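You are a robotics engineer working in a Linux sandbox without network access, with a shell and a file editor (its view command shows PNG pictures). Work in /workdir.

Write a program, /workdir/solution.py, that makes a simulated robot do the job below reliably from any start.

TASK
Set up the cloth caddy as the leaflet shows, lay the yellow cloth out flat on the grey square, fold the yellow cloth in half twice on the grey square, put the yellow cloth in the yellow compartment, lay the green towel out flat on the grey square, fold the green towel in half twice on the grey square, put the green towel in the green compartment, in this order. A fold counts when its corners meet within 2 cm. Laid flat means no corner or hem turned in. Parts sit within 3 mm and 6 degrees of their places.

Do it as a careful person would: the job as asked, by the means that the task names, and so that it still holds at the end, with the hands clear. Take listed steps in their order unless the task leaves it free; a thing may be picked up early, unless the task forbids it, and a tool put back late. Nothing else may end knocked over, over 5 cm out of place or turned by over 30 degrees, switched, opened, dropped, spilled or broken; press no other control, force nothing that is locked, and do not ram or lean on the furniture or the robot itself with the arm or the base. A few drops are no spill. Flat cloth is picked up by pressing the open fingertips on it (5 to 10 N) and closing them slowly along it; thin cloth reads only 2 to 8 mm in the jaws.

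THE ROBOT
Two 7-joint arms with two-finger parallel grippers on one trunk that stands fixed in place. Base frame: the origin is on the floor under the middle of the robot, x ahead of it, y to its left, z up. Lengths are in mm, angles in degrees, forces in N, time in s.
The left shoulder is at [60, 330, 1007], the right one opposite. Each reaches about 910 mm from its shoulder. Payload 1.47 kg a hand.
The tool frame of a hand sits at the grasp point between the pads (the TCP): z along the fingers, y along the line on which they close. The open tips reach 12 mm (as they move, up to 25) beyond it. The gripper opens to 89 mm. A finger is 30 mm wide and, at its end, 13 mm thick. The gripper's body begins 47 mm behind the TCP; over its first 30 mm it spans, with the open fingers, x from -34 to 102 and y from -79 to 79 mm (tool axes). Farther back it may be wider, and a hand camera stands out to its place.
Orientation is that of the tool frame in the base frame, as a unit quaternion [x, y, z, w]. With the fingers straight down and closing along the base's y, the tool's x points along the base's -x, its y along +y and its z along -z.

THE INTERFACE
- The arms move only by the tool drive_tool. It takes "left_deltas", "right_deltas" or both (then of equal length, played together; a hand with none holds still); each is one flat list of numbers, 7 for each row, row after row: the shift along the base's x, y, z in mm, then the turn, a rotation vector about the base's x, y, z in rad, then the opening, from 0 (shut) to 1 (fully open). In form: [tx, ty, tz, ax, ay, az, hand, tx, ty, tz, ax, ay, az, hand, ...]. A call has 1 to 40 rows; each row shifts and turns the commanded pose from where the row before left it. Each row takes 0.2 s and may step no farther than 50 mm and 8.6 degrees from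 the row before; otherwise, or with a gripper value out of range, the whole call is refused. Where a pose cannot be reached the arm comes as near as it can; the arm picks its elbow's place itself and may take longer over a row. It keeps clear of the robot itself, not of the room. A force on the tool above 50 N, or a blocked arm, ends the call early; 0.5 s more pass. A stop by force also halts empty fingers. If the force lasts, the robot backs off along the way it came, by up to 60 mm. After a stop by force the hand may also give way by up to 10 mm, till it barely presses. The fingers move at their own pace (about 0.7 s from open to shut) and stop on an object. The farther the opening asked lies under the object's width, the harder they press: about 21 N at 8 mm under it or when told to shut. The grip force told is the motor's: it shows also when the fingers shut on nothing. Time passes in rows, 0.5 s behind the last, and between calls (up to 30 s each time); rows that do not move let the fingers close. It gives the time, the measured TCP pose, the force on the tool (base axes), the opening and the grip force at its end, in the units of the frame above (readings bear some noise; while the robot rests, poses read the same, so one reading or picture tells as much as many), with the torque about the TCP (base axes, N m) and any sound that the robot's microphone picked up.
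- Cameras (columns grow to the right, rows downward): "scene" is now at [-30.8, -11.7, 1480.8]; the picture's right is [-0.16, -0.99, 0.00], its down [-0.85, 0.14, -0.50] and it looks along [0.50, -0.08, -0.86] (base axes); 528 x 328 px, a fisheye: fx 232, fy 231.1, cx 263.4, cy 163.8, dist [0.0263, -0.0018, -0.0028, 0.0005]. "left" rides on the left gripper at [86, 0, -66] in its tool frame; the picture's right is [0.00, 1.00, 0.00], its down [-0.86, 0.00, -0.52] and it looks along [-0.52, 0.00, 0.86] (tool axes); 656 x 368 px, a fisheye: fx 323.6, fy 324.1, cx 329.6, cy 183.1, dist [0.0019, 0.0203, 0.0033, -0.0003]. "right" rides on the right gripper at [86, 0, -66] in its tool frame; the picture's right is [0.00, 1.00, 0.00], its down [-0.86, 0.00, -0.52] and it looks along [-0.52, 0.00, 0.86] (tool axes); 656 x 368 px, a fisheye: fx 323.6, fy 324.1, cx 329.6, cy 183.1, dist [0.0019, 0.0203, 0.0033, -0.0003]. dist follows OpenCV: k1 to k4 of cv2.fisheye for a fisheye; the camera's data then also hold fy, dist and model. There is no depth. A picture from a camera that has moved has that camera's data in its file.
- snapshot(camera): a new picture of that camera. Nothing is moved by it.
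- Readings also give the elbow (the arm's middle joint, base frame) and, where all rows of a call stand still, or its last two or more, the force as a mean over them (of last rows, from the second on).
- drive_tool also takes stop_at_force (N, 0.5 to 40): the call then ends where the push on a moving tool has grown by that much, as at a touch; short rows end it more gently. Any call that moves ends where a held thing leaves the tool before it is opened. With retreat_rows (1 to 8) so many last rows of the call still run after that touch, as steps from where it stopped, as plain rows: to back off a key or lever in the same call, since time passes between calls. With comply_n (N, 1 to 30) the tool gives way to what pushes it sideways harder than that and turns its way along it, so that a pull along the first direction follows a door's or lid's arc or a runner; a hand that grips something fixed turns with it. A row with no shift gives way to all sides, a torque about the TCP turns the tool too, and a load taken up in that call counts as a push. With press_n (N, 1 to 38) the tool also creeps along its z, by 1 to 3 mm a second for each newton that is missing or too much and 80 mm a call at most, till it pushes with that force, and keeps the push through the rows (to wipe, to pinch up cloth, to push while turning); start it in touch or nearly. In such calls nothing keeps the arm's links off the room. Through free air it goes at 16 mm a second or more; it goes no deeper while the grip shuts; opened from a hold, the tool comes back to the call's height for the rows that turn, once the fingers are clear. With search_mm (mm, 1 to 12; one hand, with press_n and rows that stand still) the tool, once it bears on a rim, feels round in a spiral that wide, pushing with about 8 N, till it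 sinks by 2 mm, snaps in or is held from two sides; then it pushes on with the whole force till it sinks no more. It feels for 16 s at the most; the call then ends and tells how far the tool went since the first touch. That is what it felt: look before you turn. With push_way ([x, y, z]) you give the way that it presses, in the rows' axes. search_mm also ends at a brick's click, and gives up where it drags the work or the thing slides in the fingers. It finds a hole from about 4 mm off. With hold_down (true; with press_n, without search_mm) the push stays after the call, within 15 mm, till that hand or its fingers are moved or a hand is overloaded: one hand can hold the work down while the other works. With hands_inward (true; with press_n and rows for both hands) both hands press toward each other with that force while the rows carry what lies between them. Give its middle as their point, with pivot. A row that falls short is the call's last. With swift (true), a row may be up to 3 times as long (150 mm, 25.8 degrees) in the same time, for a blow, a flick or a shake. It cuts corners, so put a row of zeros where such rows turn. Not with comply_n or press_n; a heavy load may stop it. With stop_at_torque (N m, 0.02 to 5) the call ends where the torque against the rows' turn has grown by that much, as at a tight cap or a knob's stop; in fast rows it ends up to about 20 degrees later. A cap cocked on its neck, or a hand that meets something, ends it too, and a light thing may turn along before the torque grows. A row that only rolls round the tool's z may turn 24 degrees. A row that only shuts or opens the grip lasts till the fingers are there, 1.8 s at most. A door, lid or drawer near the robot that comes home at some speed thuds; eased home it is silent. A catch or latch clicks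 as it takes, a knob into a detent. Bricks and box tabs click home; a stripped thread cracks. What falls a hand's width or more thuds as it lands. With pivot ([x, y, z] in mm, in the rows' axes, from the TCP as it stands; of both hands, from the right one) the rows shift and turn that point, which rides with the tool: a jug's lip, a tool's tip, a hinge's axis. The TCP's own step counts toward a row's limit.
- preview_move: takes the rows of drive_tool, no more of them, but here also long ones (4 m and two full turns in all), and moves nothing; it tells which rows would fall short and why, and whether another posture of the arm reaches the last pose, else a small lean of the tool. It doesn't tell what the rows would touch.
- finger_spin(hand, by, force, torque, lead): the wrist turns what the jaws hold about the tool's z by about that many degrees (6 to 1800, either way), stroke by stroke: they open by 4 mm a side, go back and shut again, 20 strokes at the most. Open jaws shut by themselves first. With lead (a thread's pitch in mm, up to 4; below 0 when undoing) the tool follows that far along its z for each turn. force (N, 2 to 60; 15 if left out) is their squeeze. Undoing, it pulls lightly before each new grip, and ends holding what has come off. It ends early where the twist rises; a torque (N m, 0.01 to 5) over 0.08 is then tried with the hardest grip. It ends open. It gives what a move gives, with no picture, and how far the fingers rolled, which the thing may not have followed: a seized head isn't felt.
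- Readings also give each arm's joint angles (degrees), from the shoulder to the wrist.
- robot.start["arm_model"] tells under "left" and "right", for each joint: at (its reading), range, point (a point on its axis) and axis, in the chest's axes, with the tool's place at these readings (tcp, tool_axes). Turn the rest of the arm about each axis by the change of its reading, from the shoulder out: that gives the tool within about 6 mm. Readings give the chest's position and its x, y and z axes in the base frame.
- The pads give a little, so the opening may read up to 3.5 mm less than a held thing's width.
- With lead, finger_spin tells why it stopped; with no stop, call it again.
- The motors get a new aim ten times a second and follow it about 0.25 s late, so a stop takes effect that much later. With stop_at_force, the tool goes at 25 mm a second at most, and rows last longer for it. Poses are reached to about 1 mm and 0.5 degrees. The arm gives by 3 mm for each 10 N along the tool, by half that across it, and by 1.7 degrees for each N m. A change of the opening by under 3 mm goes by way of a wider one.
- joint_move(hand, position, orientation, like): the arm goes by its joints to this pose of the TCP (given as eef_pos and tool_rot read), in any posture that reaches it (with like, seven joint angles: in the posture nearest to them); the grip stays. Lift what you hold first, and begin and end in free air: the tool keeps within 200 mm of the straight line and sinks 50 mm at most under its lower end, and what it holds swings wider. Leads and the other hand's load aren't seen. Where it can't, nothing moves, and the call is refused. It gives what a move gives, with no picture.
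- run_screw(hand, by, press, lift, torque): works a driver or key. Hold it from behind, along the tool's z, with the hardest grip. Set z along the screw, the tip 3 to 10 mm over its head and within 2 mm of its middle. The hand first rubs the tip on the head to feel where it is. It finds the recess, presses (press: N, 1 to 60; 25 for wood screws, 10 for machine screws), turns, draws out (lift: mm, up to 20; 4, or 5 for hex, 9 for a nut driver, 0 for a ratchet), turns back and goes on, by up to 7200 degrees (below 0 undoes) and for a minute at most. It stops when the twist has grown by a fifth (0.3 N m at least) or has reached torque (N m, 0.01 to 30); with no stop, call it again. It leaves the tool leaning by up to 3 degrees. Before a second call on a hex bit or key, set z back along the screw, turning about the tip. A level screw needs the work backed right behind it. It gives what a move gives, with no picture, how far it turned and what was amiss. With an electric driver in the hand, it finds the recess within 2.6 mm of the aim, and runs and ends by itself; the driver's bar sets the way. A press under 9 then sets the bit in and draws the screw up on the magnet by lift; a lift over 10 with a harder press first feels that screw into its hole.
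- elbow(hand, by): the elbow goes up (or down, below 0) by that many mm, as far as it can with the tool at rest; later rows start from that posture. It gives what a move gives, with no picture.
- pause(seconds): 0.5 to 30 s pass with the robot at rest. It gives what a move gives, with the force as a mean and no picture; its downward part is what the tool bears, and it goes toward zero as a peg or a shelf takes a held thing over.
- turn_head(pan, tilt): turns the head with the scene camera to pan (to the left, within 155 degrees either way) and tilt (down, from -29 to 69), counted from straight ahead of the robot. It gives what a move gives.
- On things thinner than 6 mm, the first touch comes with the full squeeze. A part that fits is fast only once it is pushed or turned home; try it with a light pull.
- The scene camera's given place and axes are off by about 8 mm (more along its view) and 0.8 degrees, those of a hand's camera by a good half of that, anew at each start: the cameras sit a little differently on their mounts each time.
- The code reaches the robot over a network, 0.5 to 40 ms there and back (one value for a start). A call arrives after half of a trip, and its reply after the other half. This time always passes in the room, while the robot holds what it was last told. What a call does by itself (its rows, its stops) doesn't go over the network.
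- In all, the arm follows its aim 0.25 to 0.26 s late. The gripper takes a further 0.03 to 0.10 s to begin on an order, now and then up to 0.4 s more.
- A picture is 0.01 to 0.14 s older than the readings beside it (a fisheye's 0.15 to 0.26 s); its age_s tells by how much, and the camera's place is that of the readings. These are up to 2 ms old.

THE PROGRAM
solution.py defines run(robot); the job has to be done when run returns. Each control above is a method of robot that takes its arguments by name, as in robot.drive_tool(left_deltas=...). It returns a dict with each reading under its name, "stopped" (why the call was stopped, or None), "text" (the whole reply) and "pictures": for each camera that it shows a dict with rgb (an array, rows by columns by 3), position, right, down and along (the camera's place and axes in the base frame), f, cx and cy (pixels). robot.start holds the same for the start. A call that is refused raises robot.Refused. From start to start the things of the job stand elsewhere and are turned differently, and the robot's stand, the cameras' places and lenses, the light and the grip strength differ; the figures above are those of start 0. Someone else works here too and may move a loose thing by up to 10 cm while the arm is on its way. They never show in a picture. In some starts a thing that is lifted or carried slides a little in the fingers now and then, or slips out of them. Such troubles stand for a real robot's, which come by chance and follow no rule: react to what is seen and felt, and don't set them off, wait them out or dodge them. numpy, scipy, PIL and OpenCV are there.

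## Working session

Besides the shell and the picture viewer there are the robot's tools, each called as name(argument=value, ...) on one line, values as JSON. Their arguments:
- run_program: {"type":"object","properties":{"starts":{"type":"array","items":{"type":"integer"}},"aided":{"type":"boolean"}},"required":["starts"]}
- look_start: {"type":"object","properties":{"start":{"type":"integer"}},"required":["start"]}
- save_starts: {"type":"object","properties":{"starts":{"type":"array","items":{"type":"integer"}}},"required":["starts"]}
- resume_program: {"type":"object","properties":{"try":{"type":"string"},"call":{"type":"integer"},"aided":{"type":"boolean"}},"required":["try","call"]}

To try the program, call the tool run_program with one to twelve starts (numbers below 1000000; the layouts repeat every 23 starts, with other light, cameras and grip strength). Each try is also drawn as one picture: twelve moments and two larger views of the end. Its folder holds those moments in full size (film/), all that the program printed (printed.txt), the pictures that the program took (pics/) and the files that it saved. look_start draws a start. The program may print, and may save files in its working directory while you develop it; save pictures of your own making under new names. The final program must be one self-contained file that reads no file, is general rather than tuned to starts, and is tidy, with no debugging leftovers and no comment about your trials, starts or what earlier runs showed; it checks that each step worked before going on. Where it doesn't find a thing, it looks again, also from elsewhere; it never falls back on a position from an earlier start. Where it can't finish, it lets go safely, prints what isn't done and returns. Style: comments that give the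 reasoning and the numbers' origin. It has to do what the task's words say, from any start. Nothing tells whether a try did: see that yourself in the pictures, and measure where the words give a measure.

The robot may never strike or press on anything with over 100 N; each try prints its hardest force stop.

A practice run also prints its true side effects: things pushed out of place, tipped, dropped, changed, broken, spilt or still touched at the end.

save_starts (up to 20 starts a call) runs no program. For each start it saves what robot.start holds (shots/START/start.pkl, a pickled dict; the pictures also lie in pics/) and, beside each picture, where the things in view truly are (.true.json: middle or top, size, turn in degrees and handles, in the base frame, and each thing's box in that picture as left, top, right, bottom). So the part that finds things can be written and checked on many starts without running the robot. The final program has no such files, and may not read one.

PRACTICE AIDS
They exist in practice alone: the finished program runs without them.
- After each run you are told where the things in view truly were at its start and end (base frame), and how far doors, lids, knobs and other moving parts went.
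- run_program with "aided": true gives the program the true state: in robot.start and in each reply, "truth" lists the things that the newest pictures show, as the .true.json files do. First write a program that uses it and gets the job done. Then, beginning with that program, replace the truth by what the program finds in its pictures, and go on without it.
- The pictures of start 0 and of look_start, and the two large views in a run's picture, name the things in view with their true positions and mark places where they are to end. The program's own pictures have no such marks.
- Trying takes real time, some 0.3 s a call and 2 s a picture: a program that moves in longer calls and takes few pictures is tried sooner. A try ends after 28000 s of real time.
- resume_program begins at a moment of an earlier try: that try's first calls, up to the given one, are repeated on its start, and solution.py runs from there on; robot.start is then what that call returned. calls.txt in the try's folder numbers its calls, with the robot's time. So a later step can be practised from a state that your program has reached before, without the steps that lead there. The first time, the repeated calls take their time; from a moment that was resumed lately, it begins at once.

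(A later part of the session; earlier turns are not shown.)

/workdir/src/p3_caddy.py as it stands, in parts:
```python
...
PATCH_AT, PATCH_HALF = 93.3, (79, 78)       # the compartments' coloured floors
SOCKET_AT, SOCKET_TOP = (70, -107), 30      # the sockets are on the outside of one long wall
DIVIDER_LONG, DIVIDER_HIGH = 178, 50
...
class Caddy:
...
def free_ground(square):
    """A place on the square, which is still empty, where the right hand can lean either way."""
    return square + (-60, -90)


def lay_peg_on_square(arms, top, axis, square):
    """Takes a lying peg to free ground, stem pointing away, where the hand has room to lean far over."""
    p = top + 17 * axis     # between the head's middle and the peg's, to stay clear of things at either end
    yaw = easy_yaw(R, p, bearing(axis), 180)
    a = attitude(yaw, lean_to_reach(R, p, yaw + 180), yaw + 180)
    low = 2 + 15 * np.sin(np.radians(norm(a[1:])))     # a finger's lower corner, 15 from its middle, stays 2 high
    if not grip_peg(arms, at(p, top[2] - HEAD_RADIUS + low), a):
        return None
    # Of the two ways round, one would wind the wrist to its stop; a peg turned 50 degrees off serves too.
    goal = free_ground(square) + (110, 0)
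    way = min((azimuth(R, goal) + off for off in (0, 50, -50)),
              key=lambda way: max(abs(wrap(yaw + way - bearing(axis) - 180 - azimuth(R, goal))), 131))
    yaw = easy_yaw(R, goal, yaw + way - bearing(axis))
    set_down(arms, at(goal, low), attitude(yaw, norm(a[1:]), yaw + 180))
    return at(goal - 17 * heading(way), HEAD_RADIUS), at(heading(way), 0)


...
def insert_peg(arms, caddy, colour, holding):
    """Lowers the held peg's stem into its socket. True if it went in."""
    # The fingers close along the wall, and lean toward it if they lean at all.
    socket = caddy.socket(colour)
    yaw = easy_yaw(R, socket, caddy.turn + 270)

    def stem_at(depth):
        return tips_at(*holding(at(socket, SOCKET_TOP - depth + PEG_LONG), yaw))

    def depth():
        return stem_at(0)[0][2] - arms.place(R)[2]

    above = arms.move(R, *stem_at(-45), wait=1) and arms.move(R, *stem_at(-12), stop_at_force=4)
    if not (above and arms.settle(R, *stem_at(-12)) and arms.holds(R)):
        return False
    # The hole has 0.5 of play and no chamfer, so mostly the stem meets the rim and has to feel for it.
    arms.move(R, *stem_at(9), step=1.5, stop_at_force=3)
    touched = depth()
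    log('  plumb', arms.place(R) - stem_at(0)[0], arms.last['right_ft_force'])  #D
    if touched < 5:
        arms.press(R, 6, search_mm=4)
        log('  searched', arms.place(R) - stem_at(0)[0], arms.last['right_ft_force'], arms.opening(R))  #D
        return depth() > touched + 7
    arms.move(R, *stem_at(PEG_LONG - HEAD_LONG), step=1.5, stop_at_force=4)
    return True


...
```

```bash
cd /workdir/src; python3 - <<'EOF'
s=open('p3_caddy.py').read()
s=s.replace("SOCKET_AT, SOCKET_TOP = (70, -107), 30 ","SOCKET_AT, SOCKET_TOP = (70, -107), 32 ")
s=s.replace("return square + (-60, -90)","return square - (110, 100)")
s=s.replace("goal = free_ground(square) + (110, 0)","goal = square")
s=s.replace("    if touched < 5:\n","    if touched < 7:\n").replace("*stem_at(9), step=1.5","*stem_at(11), step=1.5")
open('p3_caddy.py','w').write(s)
EOF
cd ../dev; wc -l cl5.py vis.py base.py e11.py; cat cl5.py
```

```text
  299 cl5.py
   92 vis.py
  105 base.py
   27 e11.py
  523 total

OTHER = {L: R, R: L}
def azim(h, p): return bearing(np.asarray(p)[:2] - A(60, 330 * SIDE[h]))
def radius(h, p): return float(np.linalg.norm(np.asarray(p)[:2] - A(60, 330 * SIDE[h])))
def wrap(a): return (a + 180) % 360 - 180
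def in_range(h, p, yaw):
    mid = 180 + azim(h, p)
    return mid + wrap(yaw - mid)
def tip_pose(p, a, z): return A(p[0], p[1], z) - rot(a).apply(A(0, 0, 25))
def reach_lean(h, p, yaw):
    return att(yaw, np.clip((radius(h, p) - 695) * 0.25, 0, 40), azim(h, p))
PARK = {L: (A(430, 400, 1000), att(190)), R: (A(430, -400, 1000), att(170))}
JAW = {'yellow': 46, 'green': 54}
SIZE = {'yellow': 262, 'green': 278}
def holds(b, h): return b.last[h + '_opening'] > 0.8
def quad(o):
    """corners: far-left, far-right, near-right, near-left"""
    a = np.radians((cv2.minAreaRect(o.astype(np.float32))[2] + 45) % 90 - 45)
    return np.array([o[np.argmax(o @ A(np.cos(a + t), np.sin(a + t)))] for t in np.radians([45, -45, -135, 135])])
def across(o, p, d):
    n = A(-d[1], d[0]); near = o[np.abs((o - p) @ n) < 1.5]; t = (near - p) @ d
    return p + d * t.min(), p + d * t.max()
def seams(rgb, mask):
    """strength of sharp brightness steps inside the cloth"""
    lum = np.log(cv2.GaussianBlur(rgb[..., 1].astype(np.float32), (0, 0), 1.2) + 8)
    g = np.hypot(cv2.Sobel(lum, cv2.CV_32F, 1, 0), cv2.Sobel(lum, cv2.CV_32F, 0, 1)) / 8
    return g * ndi.binary_erosion(mask, iterations=5)
def apart(p):
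    gaps = []
    for h in (L, R):
        a = A(60, 330 * SIDE[h]); d = p[h] - a; t = np.clip((p[OTHER[h]] - a) @ d / (d @ d), 0, 1)
        gaps.append(np.linalg.norm(a + t * d - p[OTHER[h]]))
    return min(gaps)
def dir2(a): return heading(a)[:2]
class Job:
    def __init__(s, b, sq, col):
        s.b = b; s.sq = sq; s.k = 0; s.col = col; s.jaw = JAW[col]; s.inset = 32; s.var = {}; s.way = 0; s.rng = np.random.default_rng(1)
    def look(s, h, c, height=400, tag=''):
        b = s.b; col = s.col
        far = max(0, radius(h, c) - 640)
        p, a = over(c[:2] - far * heading(azim(h, c))[:2], height, extra=np.degrees(np.arctan2(far, height)))
        b.path([{h: (p, a, 1.0), OTHER[h]: PARK[OTHER[h]]}], hold=3)
        for k in (L, R): b.untwist(k)
        v = b.view(h, 'top'); G = Grid(c, 260); m = cloth_mask(v, G, col, c); o = outline(m, G); cs = find_corners(o)
        sm = seams(v.plan(G, 742), m)
        for q in cs:
            spot = np.zeros(m.shape, np.uint8); cv2.circle(spot, tuple(int(x) for x in G.px(q['tip'] + 22 * q['inward'])), 26, 1, -1)
            q['seam'] = float(np.sort(sm[spot > 0])[-40]); q['cost'] += abs(q['angle'] - 90) / 15 + np.clip((q['seam'] - 0.018) * 60, 0, 2.5)
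            if s.way: q['cost'] += np.clip(s.way * (q['tip'][0] - s.sq[0]) / 100, -0.8, 0.8)
        s.way = 0
        hull = cv2.approxPolyDP(cv2.convexHull(o.astype(np.float32)), 7, True)[:, 0]
        for p in hull:
            i = int(np.argmin(np.linalg.norm(o - p, axis=1)))
            if all(np.linalg.norm(q['tip'] - p) > 30 for q in cs):
                t = o[(i + 18) % len(o)] - o[i - 18]; cs.append(dict(i=i, tip=o[i], inward=unit(A(-t[1], t[0])), cost=8.0))
        cs.sort(key=lambda q: q['cost'])
        s.k += 1; s.name = f'top{s.k:02d}{tag}.png'; draw(v, G, m, cs, s.name); s.G = G
        cen = G.xy(np.argwhere(m).mean(0)[::-1]); q4 = quad(o)
        sides = np.linalg.norm(q4 - np.roll(q4, -1, 0), axis=1); fill = m.sum() / cv2.contourArea(q4.astype(np.float32))
        log('look', s.k, tag, 'call', b.calls, 't', b.last['time'], 'area', int(m.sum()), 'centre', cen, 'sides', sides, 'fill', float(fill), 'seam', int((sm > 0.04).sum()))
        return dict(mask=m, outline=o, corners=cs, centre=cen, area=m.sum(), quad=q4, sides=sides, fill=fill, seam=(sm > 0.04).sum())
    def mark(s, spots):
        im = cv2.imread(s.name)
        for h, q in spots.items():
            p = tuple(int(x) for x in s.G.px(q['tip'] + s.inset * q['inward'])); cv2.putText(im, h[0].upper(), (p[0] - 5, p[1] + 5), 0, 0.6, (255, 0, 255), 2)
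        cv2.imwrite(s.name, im)
    def pose(s, h, q):
        """pinch place and attitude; q: tip, inward, off (wanted ridge angle), twist (turn to follow), more (extra inset)"""
        inward = bearing(q['inward']); jaw = q.get('jaw', s.jaw); twist = q.get('twist', 0); best = None
        if 'att' in q: return q['tip'] + q['inset'] * q['inward'], q['att']
        for off in np.arange(-45, 46, 15):
            if 'inset' in q: p = q['tip'] + q['inset'] * q['inward']
            else: p = q['tip'] + sum(dir2(inward + k) * (q.get('more', 0) + max(16, 3 + (jaw / 2 + 6) * abs(np.sin(np.radians(off - k))))) for k in (-45, 45))
            az = azim(h, p); out = az + (inward + off - az + 90) % 180 - 90
            lean = next((t for t in range(0, 33, 2) if radius(h, p - 290 * np.sin(np.radians(t)) * dir2(out)) < 706), 90)
            for flip in (0, 180):
                y = wrap(inward + off + flip - az - 180)
                cost = abs(off - q.get('off', 0)) / 15 + lean / 5 + max(abs(y), abs(y + twist)) / 200 + max(0, abs(y) - 150) / 3 + max(0, abs(y + twist) - 150) / 8
                if best is None or cost < best[0]: best = (cost, p, att(az + 180 + np.clip(y, -168, 168), min(lean, 32), out))
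        return best[1:]
    def hover(s, h, q):
        p, a = s.pose(h, q)
        return tip_pose(p, a, TABLE + 90), a, q.get('jaw', s.jaw) / 89
    def refine(s, h, q, within):
        v = s.b.view(h, 'near'); G = Grid(q['tip'], within + 40)
        m = v.plan(G, 742, colourness(cv2.GaussianBlur(v.rgb, (0, 0), 0.8), s.col)) > 0.5
        if m.sum() < 500: return None
        cs = [e for e in find_corners(outline(m, G), 22) if np.linalg.norm(e['tip'] - q['tip']) < within and e['inward'] @ q['inward'] > 0.6]
        if cs:
            e = min(cs, key=lambda e: np.linalg.norm(e['tip'] - q['tip']) + 4 * e['cost']); return dict(q, tip=e['tip'], inward=e['inward'])
        c, r = G.px(q['tip'] + s.inset * q['inward']).astype(int)
        return q if m[r, c] else None
    def take(s, h, q, f=7, within=45):
        b = s.b; q = dict(q, jaw=q.get('jaw', s.jaw))
        for attempt in range(3):
            if np.linalg.norm(s.hover(h, q)[0] - b.p[h]) > 3: b.move(h, *s.hover(h, q))
            if 'angle' in q:
                q = s.refine(h, q, within)
                if q is None: log('  lost'); return None
            p, a = s.pose(h, q)
            lift = 15 * np.sin(np.radians(np.linalg.norm(a[1:]))) + q.get('thick', 0)
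            ways = [{h: s.hover(h, q)}] if abs(a[0] - b.a[h][0]) > 40 else []
            b.path(ways + [{h: (tip_pose(p, a, TABLE + 45), a)}, {h: (tip_pose(p, a, TABLE + lift + 9),)}])
            b.move(h, tip_pose(p, a, TABLE - 8), stop_at_force=3)
            r = b.rows({h: [[0] * 6 + [g] for g in list(np.linspace(q['jaw'] - 9, 14, 3) / 89) + [0, 0]]}, press_n=f, push_way=[0, 0, -1]); b.g[h] = 0
            b.move(h, b.p[h] + A(0, 0, 14))
            log('  pinch', h, r[h + '_eef_pos'], a, 'open', r[h + '_opening'], b.last[h + '_opening'])
            if holds(b, h): return q
            q = dict(q, jaw=q['jaw'] + 5, more=q.get('more', 0) + 3)
            if 'inset' in q: q['inset'] += 5
    def release(s, hands):
        b = s.b
        b.grip(hands, 0.45, 1)
        b.path([{h: (b.p[h] + A(0, 0, 110),) for h in hands}])
    def unpinch(s, shift, f=4, jaw=None):
        """the pinch run backwards"""
        b = s.b; n = 4; jaw = (jaw or s.jaw) + 2
        b.rows({h: [[0] * 7] * 4 + [[*(shift[h] / n), 0, 0, 0, 0, g / 89] for g in np.linspace(max(b.last[h + '_opening'] + 6, 14), jaw, n)] for h in shift}, press_n=f, push_way=[0, 0, -1])
        log('  unpinch', *[x for h in shift for x in (b.pos(h), b.last[h + '_ft_force'][2], b.last[h + '_opening'])])
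        for h in shift: b.g[h] = jaw / 89
        b.path([{h: (b.p[h] + A(0, 0, 110),) for h in shift}])
    def trail(s, h, yaw):
        b = s.b; k = SIDE[h]; x = 560
        P = lambda y, z: A(x, s.sq[1] + k * y, TABLE + z)
        first = A(*(b.p[h][:2] * 0.7 + P(0, 0)[:2] * 0.3), TABLE + 300)
        b.path([{h: (first, att(yaw, 20, azim(h, first)))}, {h: (P(-60, 390), att(yaw, 30, -k * 70))}, {h: (P(-135, 385), att(yaw, 40, -k * 70))}], hold=0)
        if not holds(b, h): return False
        b.path([{h: (P(-80, 320),)}, {h: (P(20, 215), att(yaw, 30, -k * 80))}, {h: (P(140, 70),)}, {h: (P(220, 36), att(yaw, 20, -k * 90))}], step=45)
        return holds(b, h)
    def pairs(s, st):
        o = st['outline']; cs = st['corners']; side = SIZE[s.col]; best = None
        spread = np.clip(st['area'] / side ** 2, 0, 1)
        for q in cs:
            for e in cs:
                d = q['tip'] - e['tip']; n = np.linalg.norm(d); d = d / (n + 1e-9)
                p = {L: q['tip'] + s.inset * q['inward'], R: e['tip'] + s.inset * e['inward']}
                far = max(radius(h, p[h]) for h in p)
                if not 105 < n < side * 1.17 or d[1] < -0.25 or far > 775: continue
                i, j = sorted((q['i'], e['i']))
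                dev = min(np.abs(cross2(arc - q['tip'], d)).max() for arc in (o[i:j], np.vstack([o[j:], o[:i]])))
                between = np.degrees(np.arccos(np.clip(q['inward'] @ e['inward'], -1, 1)))
                c1, c2 = sorted((min(q['cost'], 8.5), min(e['cost'], 8.5)))
                cost = c1 + 0.7 * c2 + min(dev / 9, 3) + abs(between - 90) / 22 + spread * abs(n - side) / 18 + max(0, far - 715) / 25 + 0.7 * (1 - d[1])
                if best is None or cost < best[0]: best = (cost, {L: q, R: e})
        return best
    def spread(s, sp, heap):
        b = s.b; sq = s.sq; n = SIZE[s.col]; V = s.var
        d = unit(sp[L]['tip'] - sp[R]['tip']); turn = wrap(90 - bearing(d))
        way = 1 if (sp[L]['inward'] + sp[R]['inward']) @ A(d[1], -d[0]) < 0 else -1
        twist = lambda h, q: turn + np.clip(wrap(bearing(A(-way, -SIDE[h])) - bearing(q['inward']) - turn), -50, 50)
        sp = {h: dict(q, twist=twist(h, q), off=-SIDE[h] * way * 45) for h, q in sp.items()}
        p = {h: s.pose(h, sp[h])[0] for h in sp}; crowded = apart(p) < 160
        b.path([{L: s.hover(L, sp[L]), R: PARK[R] if crowded else s.hover(R, sp[R])}])
        q = s.take(L, sp[L])
        if q is None: return False
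        yaw = {L: b.a[L][0] + twist(L, q)}
        if crowded:
            arm = b.p[L][:2] - p[R]; r = max(0.92 * np.linalg.norm(arm), 172)
            for part in np.linspace(0, 1, 11):
                to = p[R] + r * dir2(bearing(arm) + part * turn)
                if apart({L: to, R: p[R]}) > 168: break
            log('  swing', float(part * turn))
            b.move(L, A(*to, TABLE + 60), reach_lean(L, to, b.a[L][0] + part * twist(L, q)) + att(0, 10, -90), step=25)
        q = s.take(R, sp[R], within=85 if crowded else 45)
        if q is None: return False
        yaw[R] = b.a[R][0] + twist(R, q)
        for h in (L, R):
            mid = 180 + azim(h, A(500 if way < 0 else 700, sq[1] + SIDE[h] * 110)); yaw[h] = np.clip(yaw[h], mid - 165, mid + 165)
        w = np.linalg.norm(b.p[L] - b.p[R])
        if heap:
            d = unit(b.p[L][:2] - b.p[R][:2]); mid = (b.p[L][:2] + b.p[R][:2]) / 2; reach = abs(d[0]) * n / 2
            mid[0] = np.clip(mid[0], 425 + reach, 745 - reach); mid[1] = max(mid[1], sq[1] - 160 + d[1] * n / 2)
            low = lambda w: {h: (A(*(mid + SIDE[h] * d * w / 2), TABLE + 75), reach_lean(h, mid + SIDE[h] * d * w / 2, b.a[h][0]) + att(0, 8, -90 * SIDE[h])) for h in (L, R)}
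            b.path([low(w)]); b.path([low(n)], stop_at_force=2)
            w = np.linalg.norm(b.pos(L) - b.pos(R)); log('  low', float(w))
            if w > n - 6:
                b.path([{h: (b.p[h] - A(0, 0, 35),) for h in (L, R)}]); return False
        def both(x, z, w, lean, out=15):
            return {h: (A(x, sq[1] + SIDE[h] * w / 2, TABLE + z), att(yaw[h]) + att(0, lean, 0) + att(0, out, -90 * SIDE[h])) for h in (L, R)}
        w = min(w - 8, n - 50)
        b.path([{h: (b.p[h] + A(0, 0, 100),) for h in (L, R)}, both(580, 340, w, 10)])
        for h in (L, R): b.sync(h)
        b.path([both(580, 340, n + 10, 10)], stop_at_force=1.5)
        w0 = w; w = b.p[L][1] - b.p[R][1]; log('  way', way, 'turn', float(turn), 'stretched', float(w0), float(w), b.last['left_opening'], b.last['right_opening'])
        if not (holds(b, L) and holds(b, R)) or w > n + 4: return False
        w -= 5; out = np.clip((175 - w) / 3, 0, 15)
        end = 597 + way * (n / 2 - 14); tilt = way * 12
        def at(t, z, k=0):
            x = end + way * t
            return both(x, z, w, (1 - k) * max(15, (x - 500) / 9) + k * tilt, (1 - k) * 12 + k * out)
        b.path([at(-130, n + 60)], hold=3)
        b.path([at(-170, n + 60), at(-250, n + 55), at(-290, n + 30), at(-240, n - 40), at(-160, n - 130, 0.4), at(-95, 68, 0.8), at(-60, 46, 1), at(-30, 38, 1), at(0, 33, 1)], step=140, turn=20, swift=True, hold=1)
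        s.way = way
        if max(b.p[h][2] for h in (L, R)) > TABLE + 50: return False
        if out > 4: s.release([L, R]); return True
        if way < 0: b.path([both(end - 4, 32, w, 0, 0)], step=10)
        s.unpinch({h: A(0, SIDE[h] * s.jaw * 0.3) for h in (L, R)})
        return True
    def put_down(s):
        b = s.b; held = [h for h in (L, R) if b.g[h] == 0 and holds(b, h)]
        if not held or b.p[held[0]][2] < TABLE + 100: return s.release([L, R])
        h = OTHER[held[0]]
        b.path([{h: (None, None, 0.6)}, {h: PARK[h]}])
        s.trail(held[0], 180); s.release(held[:1])
    def flat(s, st):
        sharp = sum(any(np.linalg.norm(e['tip'] - p) < 10 and 60 < e.get('angle', 0) < 106 for e in st['corners']) for p in st['quad'])
        n = SIZE[s.col]
        return sharp == 4 and 0.96 < st['fill'] < 1.06 and st['sides'].min() > 0.92 * n and st['area'] > 0.93 * n * n and st['seam'] < 400
    def flatten(s, c, limit, stop=True):
        b = s.b; eye = L; tag = ''; areas = []; n = SIZE[s.col]
        while True:
            st = s.look(eye, c, tag=tag); c = st['centre']; eye = R; areas.append(st['area'] / n ** 2)
            if s.flat(st):
                log('FLAT')
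                if stop: return st
            if b.last['time'] > limit: return None
            away = abs(c[1] - s.sq[1]) > 130 or not 490 < c[0] < 720
            best = None if away else s.pairs(st)
            stuck = len(areas) > 2 and max(areas[-3:]) < 0.66 and areas[-1] < areas[-3] + 0.08
            if best and best[0] < 17 and not stuck:
                log('  pair', best[0]); s.mark(best[1]); tag = '_s'
                if s.spread(best[1], areas[-1] < 0.7): c = s.sq
                else: s.put_down(); tag = '_x'; c = s.sq
                continue
            good = [q for q in st['corners'] if radius(L, q['tip'] + 30 * q['inward']) < 765 and q['tip'][0] > 420]
            if stuck: good.sort(key=lambda q: -np.linalg.norm(q['tip'] - c)); areas = []
            if good: q = good[0]
            else:
                p = max([p for p in st['outline'][::5] if radius(L, p) < 790], key=lambda p: np.linalg.norm(p - c))
                q = dict(tip=p, inward=unit(c - p), inset=38)
            s.mark({L: q}); b.go(right=PARK[R]); tag = '_t'
            if s.take(L, q):
                if away:
                    to = A(590, s.sq[1] + 10) + 125 * unit(A(570, s.sq[1]) - c); a = b.a[L][0] + np.clip(wrap(bearing(c - to) - bearing(q['inward'])), -60, 60); mid = 180 + azim(L, to); tag = '_d'
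                    b.path([{L: (b.p[L] + A(0, 0, 15),)}, {L: (A(*to, TABLE + 45), att(np.clip(a, mid - 165, mid + 165)))}], step=35); c = to + 110 * unit(c - to)
                elif s.trail(L, s.rng.choice([150, 240, 270])): c = A(560, s.sq[1] + 60)
            else: eye = L
            s.release([L])
    def lay(s, at, half, hands):
        b = s.b
        b.path([at(-half - 75, half + 45, 0)], hold=3, step=35)
        b.snap('scene', 'hang')
        b.path([at(-half - 55, half + 25, 0), at(-half + 12, half - 25, 0.2), at(-70, 65, 0.6), at(-35, 45, 1), at(-12, 39, 1), at(0, 38, 1)], step=140, turn=20, swift=True, hold=1)
        b.grip(hands, 0.3, 1)
        b.path([at(30, 42, 1), at(40, 110, 1)], step=20)
    def fold1(s, st):
        b = s.b; q = st['quad']; o = st['outline']; C = A(600, s.sq[1] + 5)
        u = unit(q[0] + q[1] - q[2] - q[3]); d = A(-u[1], u[0]); sp = {}
        for h, edge in ((L, (q[0] + q[3]) / 2), (R, (q[1] + q[2]) / 2)):
            tip = across(o, edge, d)[1 if h == L else 0]
            sp[h] = dict(tip=tip, inward=-SIDE[h] * d, inset=18, att=att(bearing(d)))
        half = (st['sides'][1] + st['sides'][3]) / 4; s.mark(sp)
        b.path([{h: s.hover(h, sp[h]) for h in sp}])
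        if not (s.take(L, sp[L]) and s.take(R, sp[R])): return log('missed')
        w = np.linalg.norm(b.p[L] - b.p[R])
        def both(c, z, w, turn, lean=0): return {h: (A(*(c + dir2(90 + turn) * SIDE[h] * w / 2), TABLE + z), att(90 + turn, lean, turn)) for h in (L, R)}
        c = (b.p[L] + b.p[R])[:2] / 2
        b.path([both(c, half + 50, w - 3, 0)], step=30)
        b.path([both(c, half + 50, w + 30, 0)], stop_at_force=1.5)
        w2 = b.p[L][1] - b.p[R][1] - 4; log('w', float(w), float(w2)); w = w2
        s.lay(lambda t, z, k: both(C - dir2(50) * (half / 2 - 12 + t), z, w, 50, 28 + 7 * k), half, [L, R])
        return True
    def fold2(s, st):
        b = s.b; o = st['outline']; C = A(600, s.sq[1] - 10)
        (cx, cy), (l1, l2), ang = cv2.minAreaRect(o.astype(np.float32)); ang += 90 * (l1 > l2); ang = 50 + (ang - 50 + 90) % 180 - 90
        u = dir2(ang); half = max(l1, l2) / 2; log('strip', l1, l2, ang)
        near, far = across(o, A(cx, cy), u); jaw = s.jaw + 6
        sp = {L: dict(tip=far, inward=-u, inset=18, jaw=jaw, thick=3, att=att(180 + ang, 10, 180 + ang)),
              R: dict(tip=near, inward=u, inset=20, jaw=jaw, thick=6, att=att(ang, 12, ang))}
        s.mark(sp)
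        hv = {h: s.hover(h, sp[h]) for h in sp}
        b.path([{L: (hv[L][0] + A(0, 100, 60), *hv[L][1:]), R: (hv[R][0] + A(0, -100, 60), *hv[R][1:])}, hv])
        if not (s.take(L, sp[L], f=9) and s.take(R, sp[R], f=9)): return log('missed')
        w = np.linalg.norm(b.p[L] - b.p[R]); c = (b.p[L] + b.p[R])[:2] / 2
        def both(c, z, w, ang, lean=0):
            return {h: (A(*(c + dir2(ang) * SIDE[h] * w / 2), TABLE + z), att(ang + 180 * (h == L), 11, ang + 180 * (h == L)) + att(0, lean, 0)) for h in (L, R)}
        b.path([both(c, half + 50, w, ang), both(c, half + 50, w, 90)], step=30)
        b.path([both(c, half + 50, w + 25, 90)], stop_at_force=1.5)
        w2 = b.p[L][1] - b.p[R][1] - 3; log('w', float(w), float(w2)); w = w2
        s.lay(lambda t, z, k: both(C - A(half / 2 - 12 + t, 0), z, w, 90, 15 + 20 * k), half, [L, R])
        b.path([{L: (b.p[L] + A(0, 100, 60),), R: (b.p[R] + A(0, -100, 60),)}])
        return True
    def stow(s, st, box, floor):
        b = s.b; q = st['quad']; u = unit(q[0] + q[1] - q[2] - q[3]); V = s.var; c = q.mean(0); a = att(V['yaw'])
        if V['stow'] == 'mid':
            sp = dict(tip=c, inward=u, inset=0, jaw=V['jaw'], thick=14, att=att(V['yaw'] + bearing(u))); s.mark({R: sp})
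            if not s.take(R, sp, f=10): return log('missed')
            P = lambda z: {R: (A(box[0], box[1], TABLE + z), a)}
            b.path([{R: (b.p[R] + A(0, 0, 100),)}, P(150)], step=25, hold=2); b.snap('scene', 'stow')
            b.path([P(floor + 38)], step=15)
            s.unpinch({R: A(0, 0)}, jaw=V['jaw'])
        else:
            tip = across(st['outline'], c, u)[1]
            sp = dict(tip=tip, inward=-u, inset=20, jaw=V['jaw'], thick=14, att=att(180 + bearing(u))); s.mark({R: sp})
            if not s.take(R, sp, f=10): return log('missed')
            P = lambda x, z: {R: (A(box[0] + x, box[1], TABLE + floor + z), att(180, 8, 0))}
            b.path([{R: (b.p[R] + A(-50, 0, 150),)}, P(-70, 200)], step=25, hold=3); b.snap('scene', 'stow')
            b.path([P(-62, 155), P(-35, 130), P(5, 90), P(35, 55), P(52, 38)], step=20)
            s.unpinch({R: A(0, 0)}, jaw=V['jaw'])
```

```bash
cd /workdir/dev; cat vis.py; cat e11.py; cat base.py
```

```text
from scipy import ndimage as ndi
class View:
    def __init__(s, pic, fix=np.zeros(6)):
        s.rgb = np.asarray(pic['rgb'])
        M = np.array([pic['right'], pic['down'], pic['along']], float).T
        u, _, vt = np.linalg.svd(M); M = u @ vt
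        s.c = np.array(pic['position'], float) + M @ fix[:3]; s.M = M @ Rot.from_rotvec(np.radians(fix[3:])).as_matrix()
        s.f = A(pic['f'], pic['fy']); s.o = A(pic['cx'], pic['cy']); s.k = np.array(pic['dist'], float)
    def bend(s, t):
        t2 = t * t
        return t * (1 + t2 * (s.k[0] + t2 * (s.k[1] + t2 * (s.k[2] + t2 * s.k[3]))))
    def project(s, P):
        q = (np.asarray(P, float) - s.c) @ s.M
        r = np.hypot(q[..., 0], q[..., 1]) + 1e-9
        return q[..., :2] * (s.bend(np.minimum(np.arctan2(r, q[..., 2]), 1.7)) / r)[..., None] * s.f + s.o
    def ray(s, px):
        d = (np.asarray(px, float) - s.o) / s.f
        r = np.hypot(d[..., 0], d[..., 1]) + 1e-9; t = r.copy()
        for _ in range(6): t = t - (s.bend(t) - r)
        return np.concatenate([d * (np.sin(t) / r)[..., None], np.cos(t)[..., None]], -1) @ s.M.T
    def onto(s, px, z):
        d = s.ray(px)
        return s.c + d * ((z - s.c[2]) / d[..., 2])[..., None]
    def sample(s, P, img=None):
        px = s.project(P).astype(np.float32)
        return cv2.remap(s.rgb if img is None else img, px[..., 0], px[..., 1], cv2.INTER_LINEAR)
    def plan(s, grid, z, img=None): return s.sample(grid.points(z), img)
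class Grid:
    """top view: up is +x, left is +y"""
    def __init__(s, centre, half, mm=1.0):
        s.c = np.array(centre[:2], float); s.mm = mm; s.h = np.round(np.broadcast_to(half, 2) / mm).astype(int)
    def points(s, z):
        r, c = np.mgrid[:2 * s.h[0] + 1, :2 * s.h[1] + 1]
        return np.dstack([s.xy(np.dstack([c, r])), np.full(r.shape, float(z))])
    def xy(s, px): return s.c - (np.asarray(px, float)[..., ::-1] - s.h) * s.mm
    def px(s, xy): return ((s.c - np.asarray(xy, float)[..., :2]) / s.mm + s.h)[..., ::-1]
def colourness(rgb, colour):
    r, g, b = np.moveaxis(rgb.astype(np.float32), -1, 0)
    if colour == 'yellow': return np.where((g > 0.62 * r) & (r > 0.95 * g), (np.minimum(r, 1.2 * g) - b) / (r + 12), 0) / 0.8
    return (g - np.maximum(r, b * 0.9)) / (g + 10) / 0.42
def outline(mask, grid):
    cs, _ = cv2.findContours(mask.astype(np.uint8), cv2.RETR_EXTERNAL, cv2.CHAIN_APPROX_NONE)
    c = grid.xy(max(cs, key=cv2.contourArea)[:, 0])
    if np.sum(c[:, 0] * np.roll(c[:, 1], -1) - c[:, 1] * np.roll(c[:, 0], -1)) < 0: c = c[::-1]
    c = ndi.gaussian_filter1d(c, 1.0, axis=0, mode='wrap')
    c = np.vstack([c, c[:1]]); d = np.r_[0, np.cumsum(np.linalg.norm(np.diff(c, axis=0), axis=1))]
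    t = np.arange(0, d[-1], 1.0)
    return np.c_[np.interp(t, d, c[:, 0]), np.interp(t, d, c[:, 1])]
def cross2(a, b): return a[..., 0] * b[..., 1] - a[..., 1] * b[..., 0]
def line_fit(P):
    m = P.mean(0); u, sv, vt = np.linalg.svd(P - m, full_matrices=False)
    d = vt[0] if vt[0] @ (P[-1] - P[0]) > 0 else -vt[0]
    return m, d, sv[1] / np.sqrt(len(P))
def find_corners(c, arm=26):
    n = len(c); k = 10
    a, b = np.roll(c, k, 0) - c, np.roll(c, -k, 0) - c
    turn = 180 - np.degrees(np.arctan2(cross2(b, a), (a * b).sum(1))) % 360
    out = []
    for i in np.flatnonzero((turn > 40) & (turn == ndi.maximum_filter1d(turn, 17, mode='wrap'))):
        m1, d1, e1 = line_fit(c[(i - np.arange(4, arm)) % n]); m2, d2, e2 = line_fit(c[(i + np.arange(4, arm)) % n])
        ang = np.degrees(np.arctan2(cross2(d2, d1), d1 @ d2)) % 360
        if not 25 < ang < 150: continue
        tip = m1 + d1 * cross2(m2 - m1, d2) / cross2(d1, d2)
        gap = np.linalg.norm(c[(i + np.arange(-5, 6)) % n] - tip, axis=1).min()
        out.append(dict(i=i, tip=tip, inward=unit(d1 + d2), angle=ang, gap=gap, rough=max(e1, e2), d1=d1, d2=d2,
                        cost=abs(ang - 90) / 15 + gap / 1.2 + max(e1, e2) / 0.4))
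    return sorted(out, key=lambda q: q['cost'])
def cloth_mask(v, grid, colour, near, z=742):
    m = v.plan(grid, z, colourness(cv2.GaussianBlur(v.rgb, (0, 0), 0.6), colour)) > 0.5
    m = cv2.morphologyEx(m.astype(np.uint8), cv2.MORPH_OPEN, np.ones((2, 2), np.uint8)) if False else m
    lab, n = ndi.label(m)
    best = None
    for k in range(1, n + 1):
        ar = (lab == k).sum() * grid.mm ** 2
        if ar < 2500: continue
        d = np.linalg.norm(grid.xy(np.argwhere(lab == k).mean(0)[::-1]) - near[:2])
        if best is None or d < best[0]: best = (d, k)
    return None if best is None else ndi.binary_fill_holes(lab == best[1])
CAM = A(86, 0, -66)
def over(p, height, yaw=180, extra=0):
    """pose from which the hand camera looks down on p"""
    a = att(yaw, 29 + extra, yaw + 180)
    return A(p[0], p[1], TABLE + height) - rot(a).apply(CAM), a
def draw(v, grid, m, cs, name):
    im = v.plan(grid, 742)[..., ::-1].copy()
    if m is not None:
        k, _ = cv2.findContours(m.astype(np.uint8), cv2.RETR_EXTERNAL, cv2.CHAIN_APPROX_NONE); cv2.drawContours(im, k, -1, (255, 0, 0), 1)
    for q in cs:
        p = tuple(int(x) for x in grid.px(q['tip'])); cv2.circle(im, p, 4, (0, 0, 255), 1)
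        cv2.putText(im, '%.1f/%d' % (q['cost'], q.get('angle', 0)), (p[0] + 4, p[1] - 4), 0, 0.42, (255, 255, 255), 1)
    cv2.imwrite(name, im)

def run(robot):
    b = Bot(robot); b.truth = robot.start['truth']
    k = XS.index([int(x) for x in robot.start['left_eef_pos'][:2]]) % 12
    col = 'yellow' if k % 2 == 0 else 'green'; name = 'yellow cloth' if k % 2 == 0 else 'green towel'
    c = np.array(b.true(name)['centre']); sq = np.array(b.true('grey square')['top']); y = np.array(b.true('yellow cloth')['centre'])
    div = np.array(b.true('divider')['centre'])
    J = Job(b, sq, col); J.var = [dict(stow='mid', jaw=72, yaw=180), dict(stow='mid', jaw=72, yaw=90), dict(stow='mid', jaw=50, yaw=90), dict(stow='edge', jaw=50, yaw=180), dict(stow='mid', jaw=50, yaw=180), dict(stow='edge', jaw=50, yaw=180)][k // 2]; log(col, J.var)
    b.go(left=PARK[L], right=PARK[R], hold=3); b.snap('scene')
    survey(b, sq)
    for p, height, yaw, extra in ((sq + A(15, -300, 0), 340, 90, 0), (sq + A(15, -390, 0), 220, 90, 0), (sq + A(-20, -500, 0), 330, 90, 0), (div, 230, 180, 0), (sq + A(-80, -500, 0), 230, 180, 0)):
        b.go(right=over(p, height, yaw, extra), hold=4); b.snap(R, 'parts')
    b.go(right=PARK[R])
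    if col == 'green':
        b.path([{L: (A(y[0], y[1], 850), att(180), 0.7)}, {L: (A(y[0], y[1], 775),)}]); b.grip(L, 0, 1)
        b.path([{L: (A(y[0], y[1], 900),)}, {L: (A(560, sq[1] + 540, 900),)}, {L: (A(560, sq[1] + 520, 820),)}]); b.grip(L, 0.7, 1)
        b.path([{L: (A(520, sq[1] + 500, 1000),)}])
    st = J.flatten(c, 250)
    if st is None or not J.fold1(st): return
    st = J.look(R, A(600, sq[1]), 360, 'fold1')
    if not J.fold2(st): return
    st = J.look(R, A(600, sq[1] - 10), 280, 'fold2')
    J.stow(st, A(600, sq[1] - 40), 0)
    st = J.look(R, A(600, sq[1] - 40), 280, 'moved')
    box = A(526 if col == 'yellow' else 714, sq[1] - 295)
    J.stow(st, box, 4)
    J.look(R, box, 280, 'stowed')
import numpy as np, cv2, pickle, json
from scipy.spatial.transform import Rotation as Rot
L, R = 'left', 'right'
SIDE = {L: 1, R: -1}
TABLE = 740.0
def A(*v): return np.array(v, float)
def unit(v): return np.asarray(v, float) / (np.linalg.norm(v) + 1e-12)
def heading(a): return A(np.cos(np.radians(a)), np.sin(np.radians(a)), 0)
def bearing(v): return float(np.degrees(np.arctan2(v[1], v[0])))
UP = A(0, 0, 1)
def att(yaw, lean=0.0, way=0.0):
    return np.r_[yaw, lean * heading(way)[:2]]
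def rot(a):
    return Rot.from_rotvec(np.radians([a[2], -a[1], 0])) * Rot.from_euler('z', a[0], degrees=True) * Rot.from_quat([0, 1, 0, 0])
def att_of(r, near):
    z = r.apply(UP); lean = np.degrees(np.arccos(np.clip(-z[2], -1, 1)))
    a = att(0, lean, bearing(z))
    yaw = bearing(-(rot(a) * Rot.from_quat([0, 1, 0, 0]).inv()).inv().apply(r.apply(A(1, 0, 0))))
    a[0] = near + (yaw - near + 180) % 360 - 180
    return a
LOG = open('log.txt', 'a')
def log(*a):
    print(*[np.round(x, 1).tolist() if isinstance(x, np.ndarray) else round(x, 2) if isinstance(x, float) else x for x in a], file=LOG, flush=True)

class Bot:
    def __init__(s, robot):
        s.r = robot; s.last = robot.start; s.p = {}; s.a = {}; s.g = {}
        for h in (L, R):
            j = s.last[h + '_joint angles']; p = np.array(s.last[h + '_eef_pos'])
            az = bearing(p - A(60, 330 * SIDE[h], 0))
            s.a[h] = att(180 + az + SIDE[h] * j[6]); s.sync(h)
            o = s.last[h + '_opening']
            s.g[h] = 1.0 if o > 85 else 0.0 if o < 16 else o / 89
        s.n = 0; s.calls = 0; s.fix = {L: np.zeros(6), R: np.zeros(6), 'scene': np.zeros(6)}
    def view(s, cam, name=None): return View(s.snap(cam, name), s.fix[cam])
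    def pos(s, h): return np.array(s.last[h + '_eef_pos'])
    def sync(s, h):
        s.p[h] = s.pos(h); s.a[h] = att_of(Rot.from_quat(s.last[h + '_tool_rot']), s.a[h][0])
    def call(s, name, **kw):
        s.calls += 1
        rep = getattr(s.r, name)(**kw)
        if 'left_eef_pos' in rep: s.last = rep
        return rep
    def path(s, ways, step=48.0, turn=8.3, hold=0, **kw):
        """ways: list of {hand: (p, att, grip)}"""
        hands = sorted({h for w in ways for h in w}); rows = {h: [] for h in hands}
        for w in ways:
            tg = {}
            for h in hands:
                p, a, g = (list(w.get(h, ())) + [None] * 3)[:3]
                tg[h] = (s.p[h] if p is None else np.array(p, float), s.a[h] if a is None else np.array(a, float), s.g[h] if g is None else g)
            n = w.get('n', 1) if False else 1
            st = step
            n = max([1] + [int(np.ceil(np.linalg.norm(tg[h][0] - s.p[h]) / st - 1e-6)) for h in hands])
            while True:
                rs = {h: [rot(s.a[h] + (tg[h][1] - s.a[h]) * k / n) for k in range(n + 1)] for h in hands}
                dr = {h: [(rs[h][k + 1] * rs[h][k].inv()).as_rotvec() for k in range(n)] for h in hands}
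                worst = max(np.degrees(np.linalg.norm(v)) for h in hands for v in dr[h])
                if worst <= turn: break
                n = max(n + 1, int(n * worst / turn))
            for h in hands:
                rows[h] += [[*((tg[h][0] - s.p[h]) / n), *v, tg[h][2]] for v in dr[h]]
                s.p[h], s.a[h], s.g[h] = tg[h]
        for h in hands: rows[h] += [[0] * 6 + [s.g[h]]] * hold
        return s.rows(rows, **kw)
    def rows(s, rows, **kw):
        n = len(next(iter(rows.values())))
        for k in range(0, n, 40):
            rep = s.call('drive_tool', **{h + '_deltas': [float(x) for r in rows[h][k:k + 40] for x in r] for h in rows}, **kw)
            if rep['stopped']:
                if 'as much as was asked' not in rep['stopped']: log('STOP', rep['stopped'])
                break
        for h in rows:
            e = np.linalg.norm(s.pos(h) - s.p[h]); ea = np.degrees((Rot.from_quat(rep[h + '_tool_rot']) * rot(s.a[h]).inv()).magnitude())
            if (e > 12 or ea > 3) and not rep['stopped'] and 'press_n' not in kw: log('SHORT', h, s.p[h], s.a[h], s.pos(h), float(ea), rep[h + '_joint angles'])
            if rep['stopped'] or e > 12 or ea > 3 or 'press_n' in kw: s.sync(h)
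        return rep
    def untwist(s, h):
        j = s.last[h + '_joint angles']
        if abs(j[2]) > 50 or abs(j[4]) > 75:
            log('untwist', h, j)
            try: s.call('joint_move', hand=h, position=s.p[h].tolist(), orientation=rot(s.a[h]).as_quat().tolist(), like=[bearing(s.p[h] - A(60, 330 * SIDE[h], 0)), 10, 0, 100, 0, 60, 0])
            except s.r.Refused as e: log('refused', str(e))
            s.sync(h); log('   ->', s.last[h + '_joint angles'])
    def go(s, **kw):
        w = {h: kw.pop(h) for h in (L, R) if h in kw}
        return s.path([w], **kw)
    def move(s, h, p=None, a=None, g=None, **kw): return s.path([{h: (p, a, g)}], **kw)
    def grip(s, h, g, n=3):
        hs = [h] if isinstance(h, str) else h
        for k in hs: s.g[k] = g
        return s.rows({k: [[0] * 6 + [g]] * n for k in hs})
    def snap(s, cam, name=None):
        rep = s.call('snapshot', camera=cam)
        s.n += 1; s.truth = rep.get('truth', [])
        pickle.dump(dict(rep, state={k: v for k, v in s.last.items() if k not in ('pictures', 'text', 'truth')}), open(f'snap_{s.n:03d}_{name or cam}.pkl', 'wb'))
        return rep['pictures'][cam]
    def true(s, name, cam=None):
        if cam: s.snap(cam)
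        for t in s.truth:
            if t['name'] == name: return t
    def corners(s, name, cam='scene'):
        t = s.true(name, cam)
        c = np.array(t['corners']); log('t=%.0f call=%d' % (s.last['time'], s.calls), 'corners', c.astype(int).tolist(), 'top', t['top_z'], 'open', s.last['left_opening'], s.last['right_opening'])
        return c
```

```bash
cd /workdir; ls runs | cut -c1-3 | uniq -c | tr '\n' ' '; echo; for d in runs/01[5-6]_start*; do grep -B1 FLAT $d/log.txt | grep look | cut -c1-170; done; python3 - <<'EOF'
import pickle,glob
f=sorted(glob.glob('/workdir/runs/020_start48/snap_*scene.pkl'))[0]
d=pickle.load(open(f,'rb'))
for k,v in d['truth'].items():
    if 'cloth' in k or 'towel' in k or 'square' in k or 'compart' in k: print(k,v)
EOF
```

```text
      1 003       1 004       4 005       8 006       8 007       8 008       8 009       8 010       1 011      12 012       1 013      12 014      12 015      12 016      12 017       1 018       6 019       6 020      10 999 
look 4 _0p call 71 t 138.3 area 75177 centre [594.6, 4.4] sides [275.7, 272.9, 251.8, 268.3] fill 1.06 seam 0
look 5 _0p call 90 t 176.8 area 76885 centre [587.6, -3.6] sides [266.6, 273.5, 275.7, 275.4] fill 1.03 seam 0
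look 6 _0p call 109 t 217.6 area 76843 centre [600.0, 5.4] sides [277.4, 275.6, 260.6, 270.7] fill 1.05 seam 0
look 3 _45p call 46 t 89.4 area 80351 centre [605.4, -98.4] sides [276.8, 279.2, 282.7, 276.9] fill 1.03 seam 0
look 4 _45p call 72 t 137.8 area 78567 centre [586.8, -100.3] sides [280.1, 280.0, 276.7, 277.4] fill 1.01 seam 0
look 5 _45p call 92 t 175.7 area 80582 centre [606.6, -102.0] sides [276.2, 280.1, 284.0, 284.3] fill 1.02 seam 140
look 6 _45p call 118 t 221.1 area 80203 centre [590.4, -95.2] sides [282.8, 282.8, 280.5, 275.9] fill 1.02 seam 0
look 4 _45p call 73 t 131.2 area 70757 centre [581.7, -46.6] sides [270.9, 270.3, 261.2, 258.7] fill 1.01 seam 80
look 5 _45p call 99 t 176.5 area 69885 centre [609.0, -64.1] sides [262.0, 258.3, 269.9, 264.2] fill 1.01 seam 313
look 6 _45p call 119 t 215.3 area 72950 centre [568.2, -58.1] sides [270.3, 269.0, 260.3, 271.9] fill 1.02 seam 0
look 4 _45a call 64 t 126.0 area 69007 centre [580.5, -51.8] sides [264.0, 261.5, 260.3, 262.2] fill 1.01 seam 0
look 6 _45a call 111 t 220.4 area 69927 centre [555.4, -47.0] sides [266.4, 262.2, 258.0, 272.0] fill 1.0 seam 244
look 7 _90a call 111 t 216.7 area 67204 centre [599.3, 43.4] sides [243.5, 255.9, 272.8, 241.1] fill 1.05 seam 384
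look 2 _0p call 26 t 49.5 area 70099 centre [584.4, -100.4] sides [249.9, 264.6, 268.3, 263.0] fill 1.03 seam 0
look 4 _0p call 64 t 124.7 area 71430 centre [586.3, -106.4] sides [253.0, 267.5, 264.6, 264.4] fill 1.04 seam 0
look 3 _45p call 46 t 82.7 area 72031 centre [586.2, -48.0] sides [271.7, 258.1, 262.1, 271.0] fill 1.02 seam 311
look 5 _45p call 92 t 161.0 area 71929 centre [586.2, -59.5] sides [267.2, 260.3, 265.3, 268.7] fill 1.02 seam 0
look 6 _45p call 112 t 193.9 area 71109 centre [597.7, -51.0] sides [269.1, 265.7, 265.6, 251.5] fill 1.03 seam 360
look 7 _45p call 138 t 240.4 area 70715 centre [591.7, -54.9] sides [270.9, 263.1, 263.1, 268.0] fill 1.0 seam 77
look 3 _0p call 47 t 86.5 area 77960 centre [582.1, -50.6] sides [265.2, 278.4, 278.6, 274.2] fill 1.04 seam 0
look 4 _0p call 66 t 129.4 area 77765 centre [592.1, -54.9] sides [280.7, 279.8, 255.0, 278.8] fill 1.04 seam 0
look 5 _0p call 85 t 169.3 area 78592 centre [580.9, -52.0] sides [265.1, 279.1, 277.4, 277.8] fill 1.04 seam 0
look 6 _0p call 106 t 219.2 area 76607 centre [583.9, -61.7] sides [280.0, 274.6, 250.4, 274.0] fill 1.05 seam 0
look 3 _s call 71 t 129.8 area 76155 centre [596.3, -10.3] sides [272.5, 271.1, 272.9, 270.8] fill 1.03 seam 0
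look 3 _s call 70 t 136.1 area 76526 centre [604.9, -107.6] sides [275.0, 271.9, 272.3, 268.7] fill 1.03 seam 0
look 7 _s call 145 t 287.6 area 73532 centre [613.6, -53.3] sides [251.7, 273.9, 268.0, 269.8] fill 1.04 seam 139
look 3 _s call 69 t 132.7 area 77298 centre [606.7, -103.8] sides [274.8, 274.7, 271.5, 268.9] fill 1.04 seam 0
look 4 _s call 103 t 176.4 area 75220 centre [594.7, -52.3] sides [271.9, 271.2, 272.1, 267.5] fill 1.03 seam 0
look 3 _s call 70 t 136.8 area 76909 centre [610.3, -49.8] sides [274.8, 274.6, 273.7, 269.3] fill 1.03 seam 0
look 3 _s call 71 t 126.7 area 75618 centre [600.6, -54.1] sides [272.1, 270.0, 269.4, 270.0] fill 1.03 seam 0
look 5 _s call 111 t 221.8 area 77010 centre [607.2, 45.4] sides [275.6, 273.3, 271.6, 271.9] fill 1.03 seam 0
look 3 _s call 63 t 113.3 area 75907 centre [597.8, -109.3] sides [272.1, 271.6, 270.6, 271.6] fill 1.03 seam 0
look 3 _s call 70 t 136.4 area 76819 centre [609.3, -59.5] sides [273.4, 272.0, 274.3, 269.9] fill 1.04 seam 0
look 4 _s call 84 t 153.8 area 73410 centre [593.9, -56.6] sides [269.8, 269.3, 258.7, 265.4] fill 1.04 seam 0
look 3 _s call 70 t 126.0 area 76096 centre [607.7, -60.4] sides [270.1, 271.0, 270.6, 271.2] fill 1.04 seam 0
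yellow cloth {'name': 'yellow cloth', 'centre': [536.0, 214.0, 755.0], 'corners': [[448.0, 141.0, 741.0], [645.0, 147.0, 775.0], [639.0, 290.0, 744.0], [403.0, 290.0, 741.0]], 'top_z': 789.0}
grey square {'name': 'grey square', 'top': [605.0, -55.0, 740.0], 'size': [350.0, 350.0], 'yaw': -90.0}
yellow compartment {'name': 'yellow compartment', 'top': [526.0, -350.0, 744.0], 'size': [176.0, 178.0], 'yaw': -90.0}
green towel {'name': 'green towel', 'centre': [789.0, 264.0, 757.0], 'corners': [[774.0, 146.0, 745.0], [920.0, 263.0, 743.0], [792.0, 373.0, 753.0], [700.0, 158.0, 744.0]], 'top_z': 798.0}
green compartment {'name': 'green compartment', 'top': [714.0, -350.0, 744.0], 'size': [176.0, 178.0], 'yaw': -90.0}
cloth caddy {'name': 'cloth caddy', 'centre': [620.0, -363.0, 762.0], 'size': [214.0, 376.0, 45.0], 'yaw': -90.0, 'tilt': 0, 'foot_top_z': [740.0, 785.0]}
```

```bash
cd /workdir; for d in runs/016_start* runs/015_start*; do echo "$d $(head -1 $d/log.txt | cut -c1-60) :: $(grep look $d/log.txt | awk '{print $3,$9}' | tr '\n' ' ')"; done; ls runs/016_start0
```

```text
runs/016_start0 yellow {'stow': 'mid', 'jaw': 72, 'yaw': 180} :: call centre _d 29134 _s 76155 fold1 38815 fold2 20480 moved 16765 stowed 25626 
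runs/016_start1 green {'stow': 'mid', 'jaw': 72, 'yaw': 180} :: call centre _d 42520 _s 76526 fold1 40726 fold2 24060 moved 22978 stowed 26492 
runs/016_start10 yellow {'stow': 'edge', 'jaw': 50, 'yaw': 180} :: call centre _d 55117 _s 73515 _s 75477 _s 74789 _s 71818 _s 73532 fold1 38644 fold2 20374 moved 23603 stowed 27694 
runs/016_start11 green {'stow': 'edge', 'jaw': 50, 'yaw': 180} :: call centre _d 45225 _s 77298 fold1 41019 fold2 24612 moved 21145 stowed 38868 
runs/016_start2 yellow {'stow': 'mid', 'jaw': 72, 'yaw': 90} :: call centre _d 27079 _s 56796 _s 75220 fold1 38671 fold2 20345 moved 14563 stowed 25400 
runs/016_start3 green {'stow': 'mid', 'jaw': 72, 'yaw': 90} :: call centre _d 42082 _s 76909 fold1 40161 fold2 22720 moved 21453 stowed 24982 
runs/016_start4 yellow {'stow': 'mid', 'jaw': 50, 'yaw': 90} :: call centre _d 32983 _s 75618 fold1 38753 fold2 24571 moved 21542 stowed 36044 
runs/016_start5 green {'stow': 'mid', 'jaw': 50, 'yaw': 90} :: call centre _d 39237 _s 74753 _s 76090 _s 77010 fold1 33322 fold2 24387 moved 26499 stowed 30092 
runs/016_start6 yellow {'stow': 'edge', 'jaw': 50, 'yaw': 180} :: call centre _d 53200 _s 75907 fold1 38566 fold2 20269 moved 23400 stowed 35335 
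runs/016_start7 green {'stow': 'edge', 'jaw': 50, 'yaw': 180} :: call centre _d 44072 _s 76819 fold1 40267 fold2 22372 moved 22466 stowed 26434 
runs/016_start8 yellow {'stow': 'mid', 'jaw': 50, 'yaw': 180} :: call centre _d 43014 _s 59860 _s 73410 fold1 38024 fold2 19771 moved 19516 stowed 27634 
runs/016_start9 green {'stow': 'mid', 'jaw': 50, 'yaw': 180} :: call centre _d 42960 _s 76096 fold1 40528 fold2 25856 moved 24625 stowed 30717 
runs/015_start0 yellow {'ridge': 0, 'release': 'press'} :: call centre _x 25083 _0p 50475 _0p 75177 _0p 76885 _0p 76843 
runs/015_start1 yellow {'ridge': 45, 'release': 'press'} :: call centre _45p 50355 _45p 80351 _45p 78567 _45p 80582 _45p 80203 
runs/015_start10 yellow {'ridge': 45, 'release': 'press'} :: call centre _x 28458 _45p 63157 _45p 70757 _45p 69885 _45p 72950 
runs/015_start11 yellow {'ridge': 90, 'release': 'press'} :: call centre _x 25985 _90p 55763 _90p 66623 _90p 66209 _90p 67171 
runs/015_start2 yellow {'ridge': 90, 'release': 'press'} :: call centre _90p 40563 _90p 67364 _90p 66448 _90p 68143 _90p 66998 
runs/015_start3 yellow {'ridge': 0, 'release': 'air'} :: call centre _x 28877 _0a 38297 _0a 68513 _0a 72591 _0a 72848 _0a 72829 
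runs/015_start4 yellow {'ridge': 45, 'release': 'air'} :: call centre _x 33451 _45a 60716 _45a 69007 _x 33680 _45a 69927 
runs/015_start5 yellow {'ridge': 90, 'release': 'air'} :: call centre _d 47917 _x 47137 _90a 58787 _90a 66968 _90a 66834 _90a 67204 
runs/015_start6 yellow {'ridge': 0, 'release': 'press'} :: call centre _0p 70099 _0p 70822 _0p 71430 _0p 24406 
runs/015_start7 yellow {'ridge': 45, 'release': 'press'} :: call centre _45p 71479 _45p 72031 _45p 70545 _45p 71929 _45p 71109 _45p 70715 
runs/015_start8 yellow {'ridge': 90, 'release': 'press'} :: call centre _x 14457 
runs/015_start9 yellow {'ridge': 0, 'release': 'press'} :: call centre _0p 45805 _0p 77960 _0p 77765 _0p 78592 _0p 76607 
calls.txt
film
film.png
fix.pkl
log.txt
pics
printed.txt
snap_001_scene.pkl
snap_002_cal.pkl
snap_003_cal.pkl
snap_004_cal.pkl
snap_005_cal.pkl
snap_006_cal.pkl
snap_007_cal.pkl
snap_008_cal.pkl
snap_009_cal.pkl
snap_010_parts.pkl
snap_011_parts.pkl
snap_012_parts.pkl
snap_013_parts.pkl
snap_014_parts.pkl
snap_015_top.pkl
snap_016_near.pkl
snap_017_near.pkl
snap_018_top.pkl
snap_019_near.pkl
snap_020_near.pkl
snap_021_top.pkl
snap_022_hang.pkl
snap_023_top.pkl
snap_024_hang.pkl
snap_025_top.pkl
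snap_026_stow.pkl
snap_027_top.pkl
snap_028_stow.pkl
snap_029_top.pkl
solution.py
top01.png
top02_d.png
top03_s.png
top04fold1.png
top05fold2.png
top06moved.png
top07stowed.png
```

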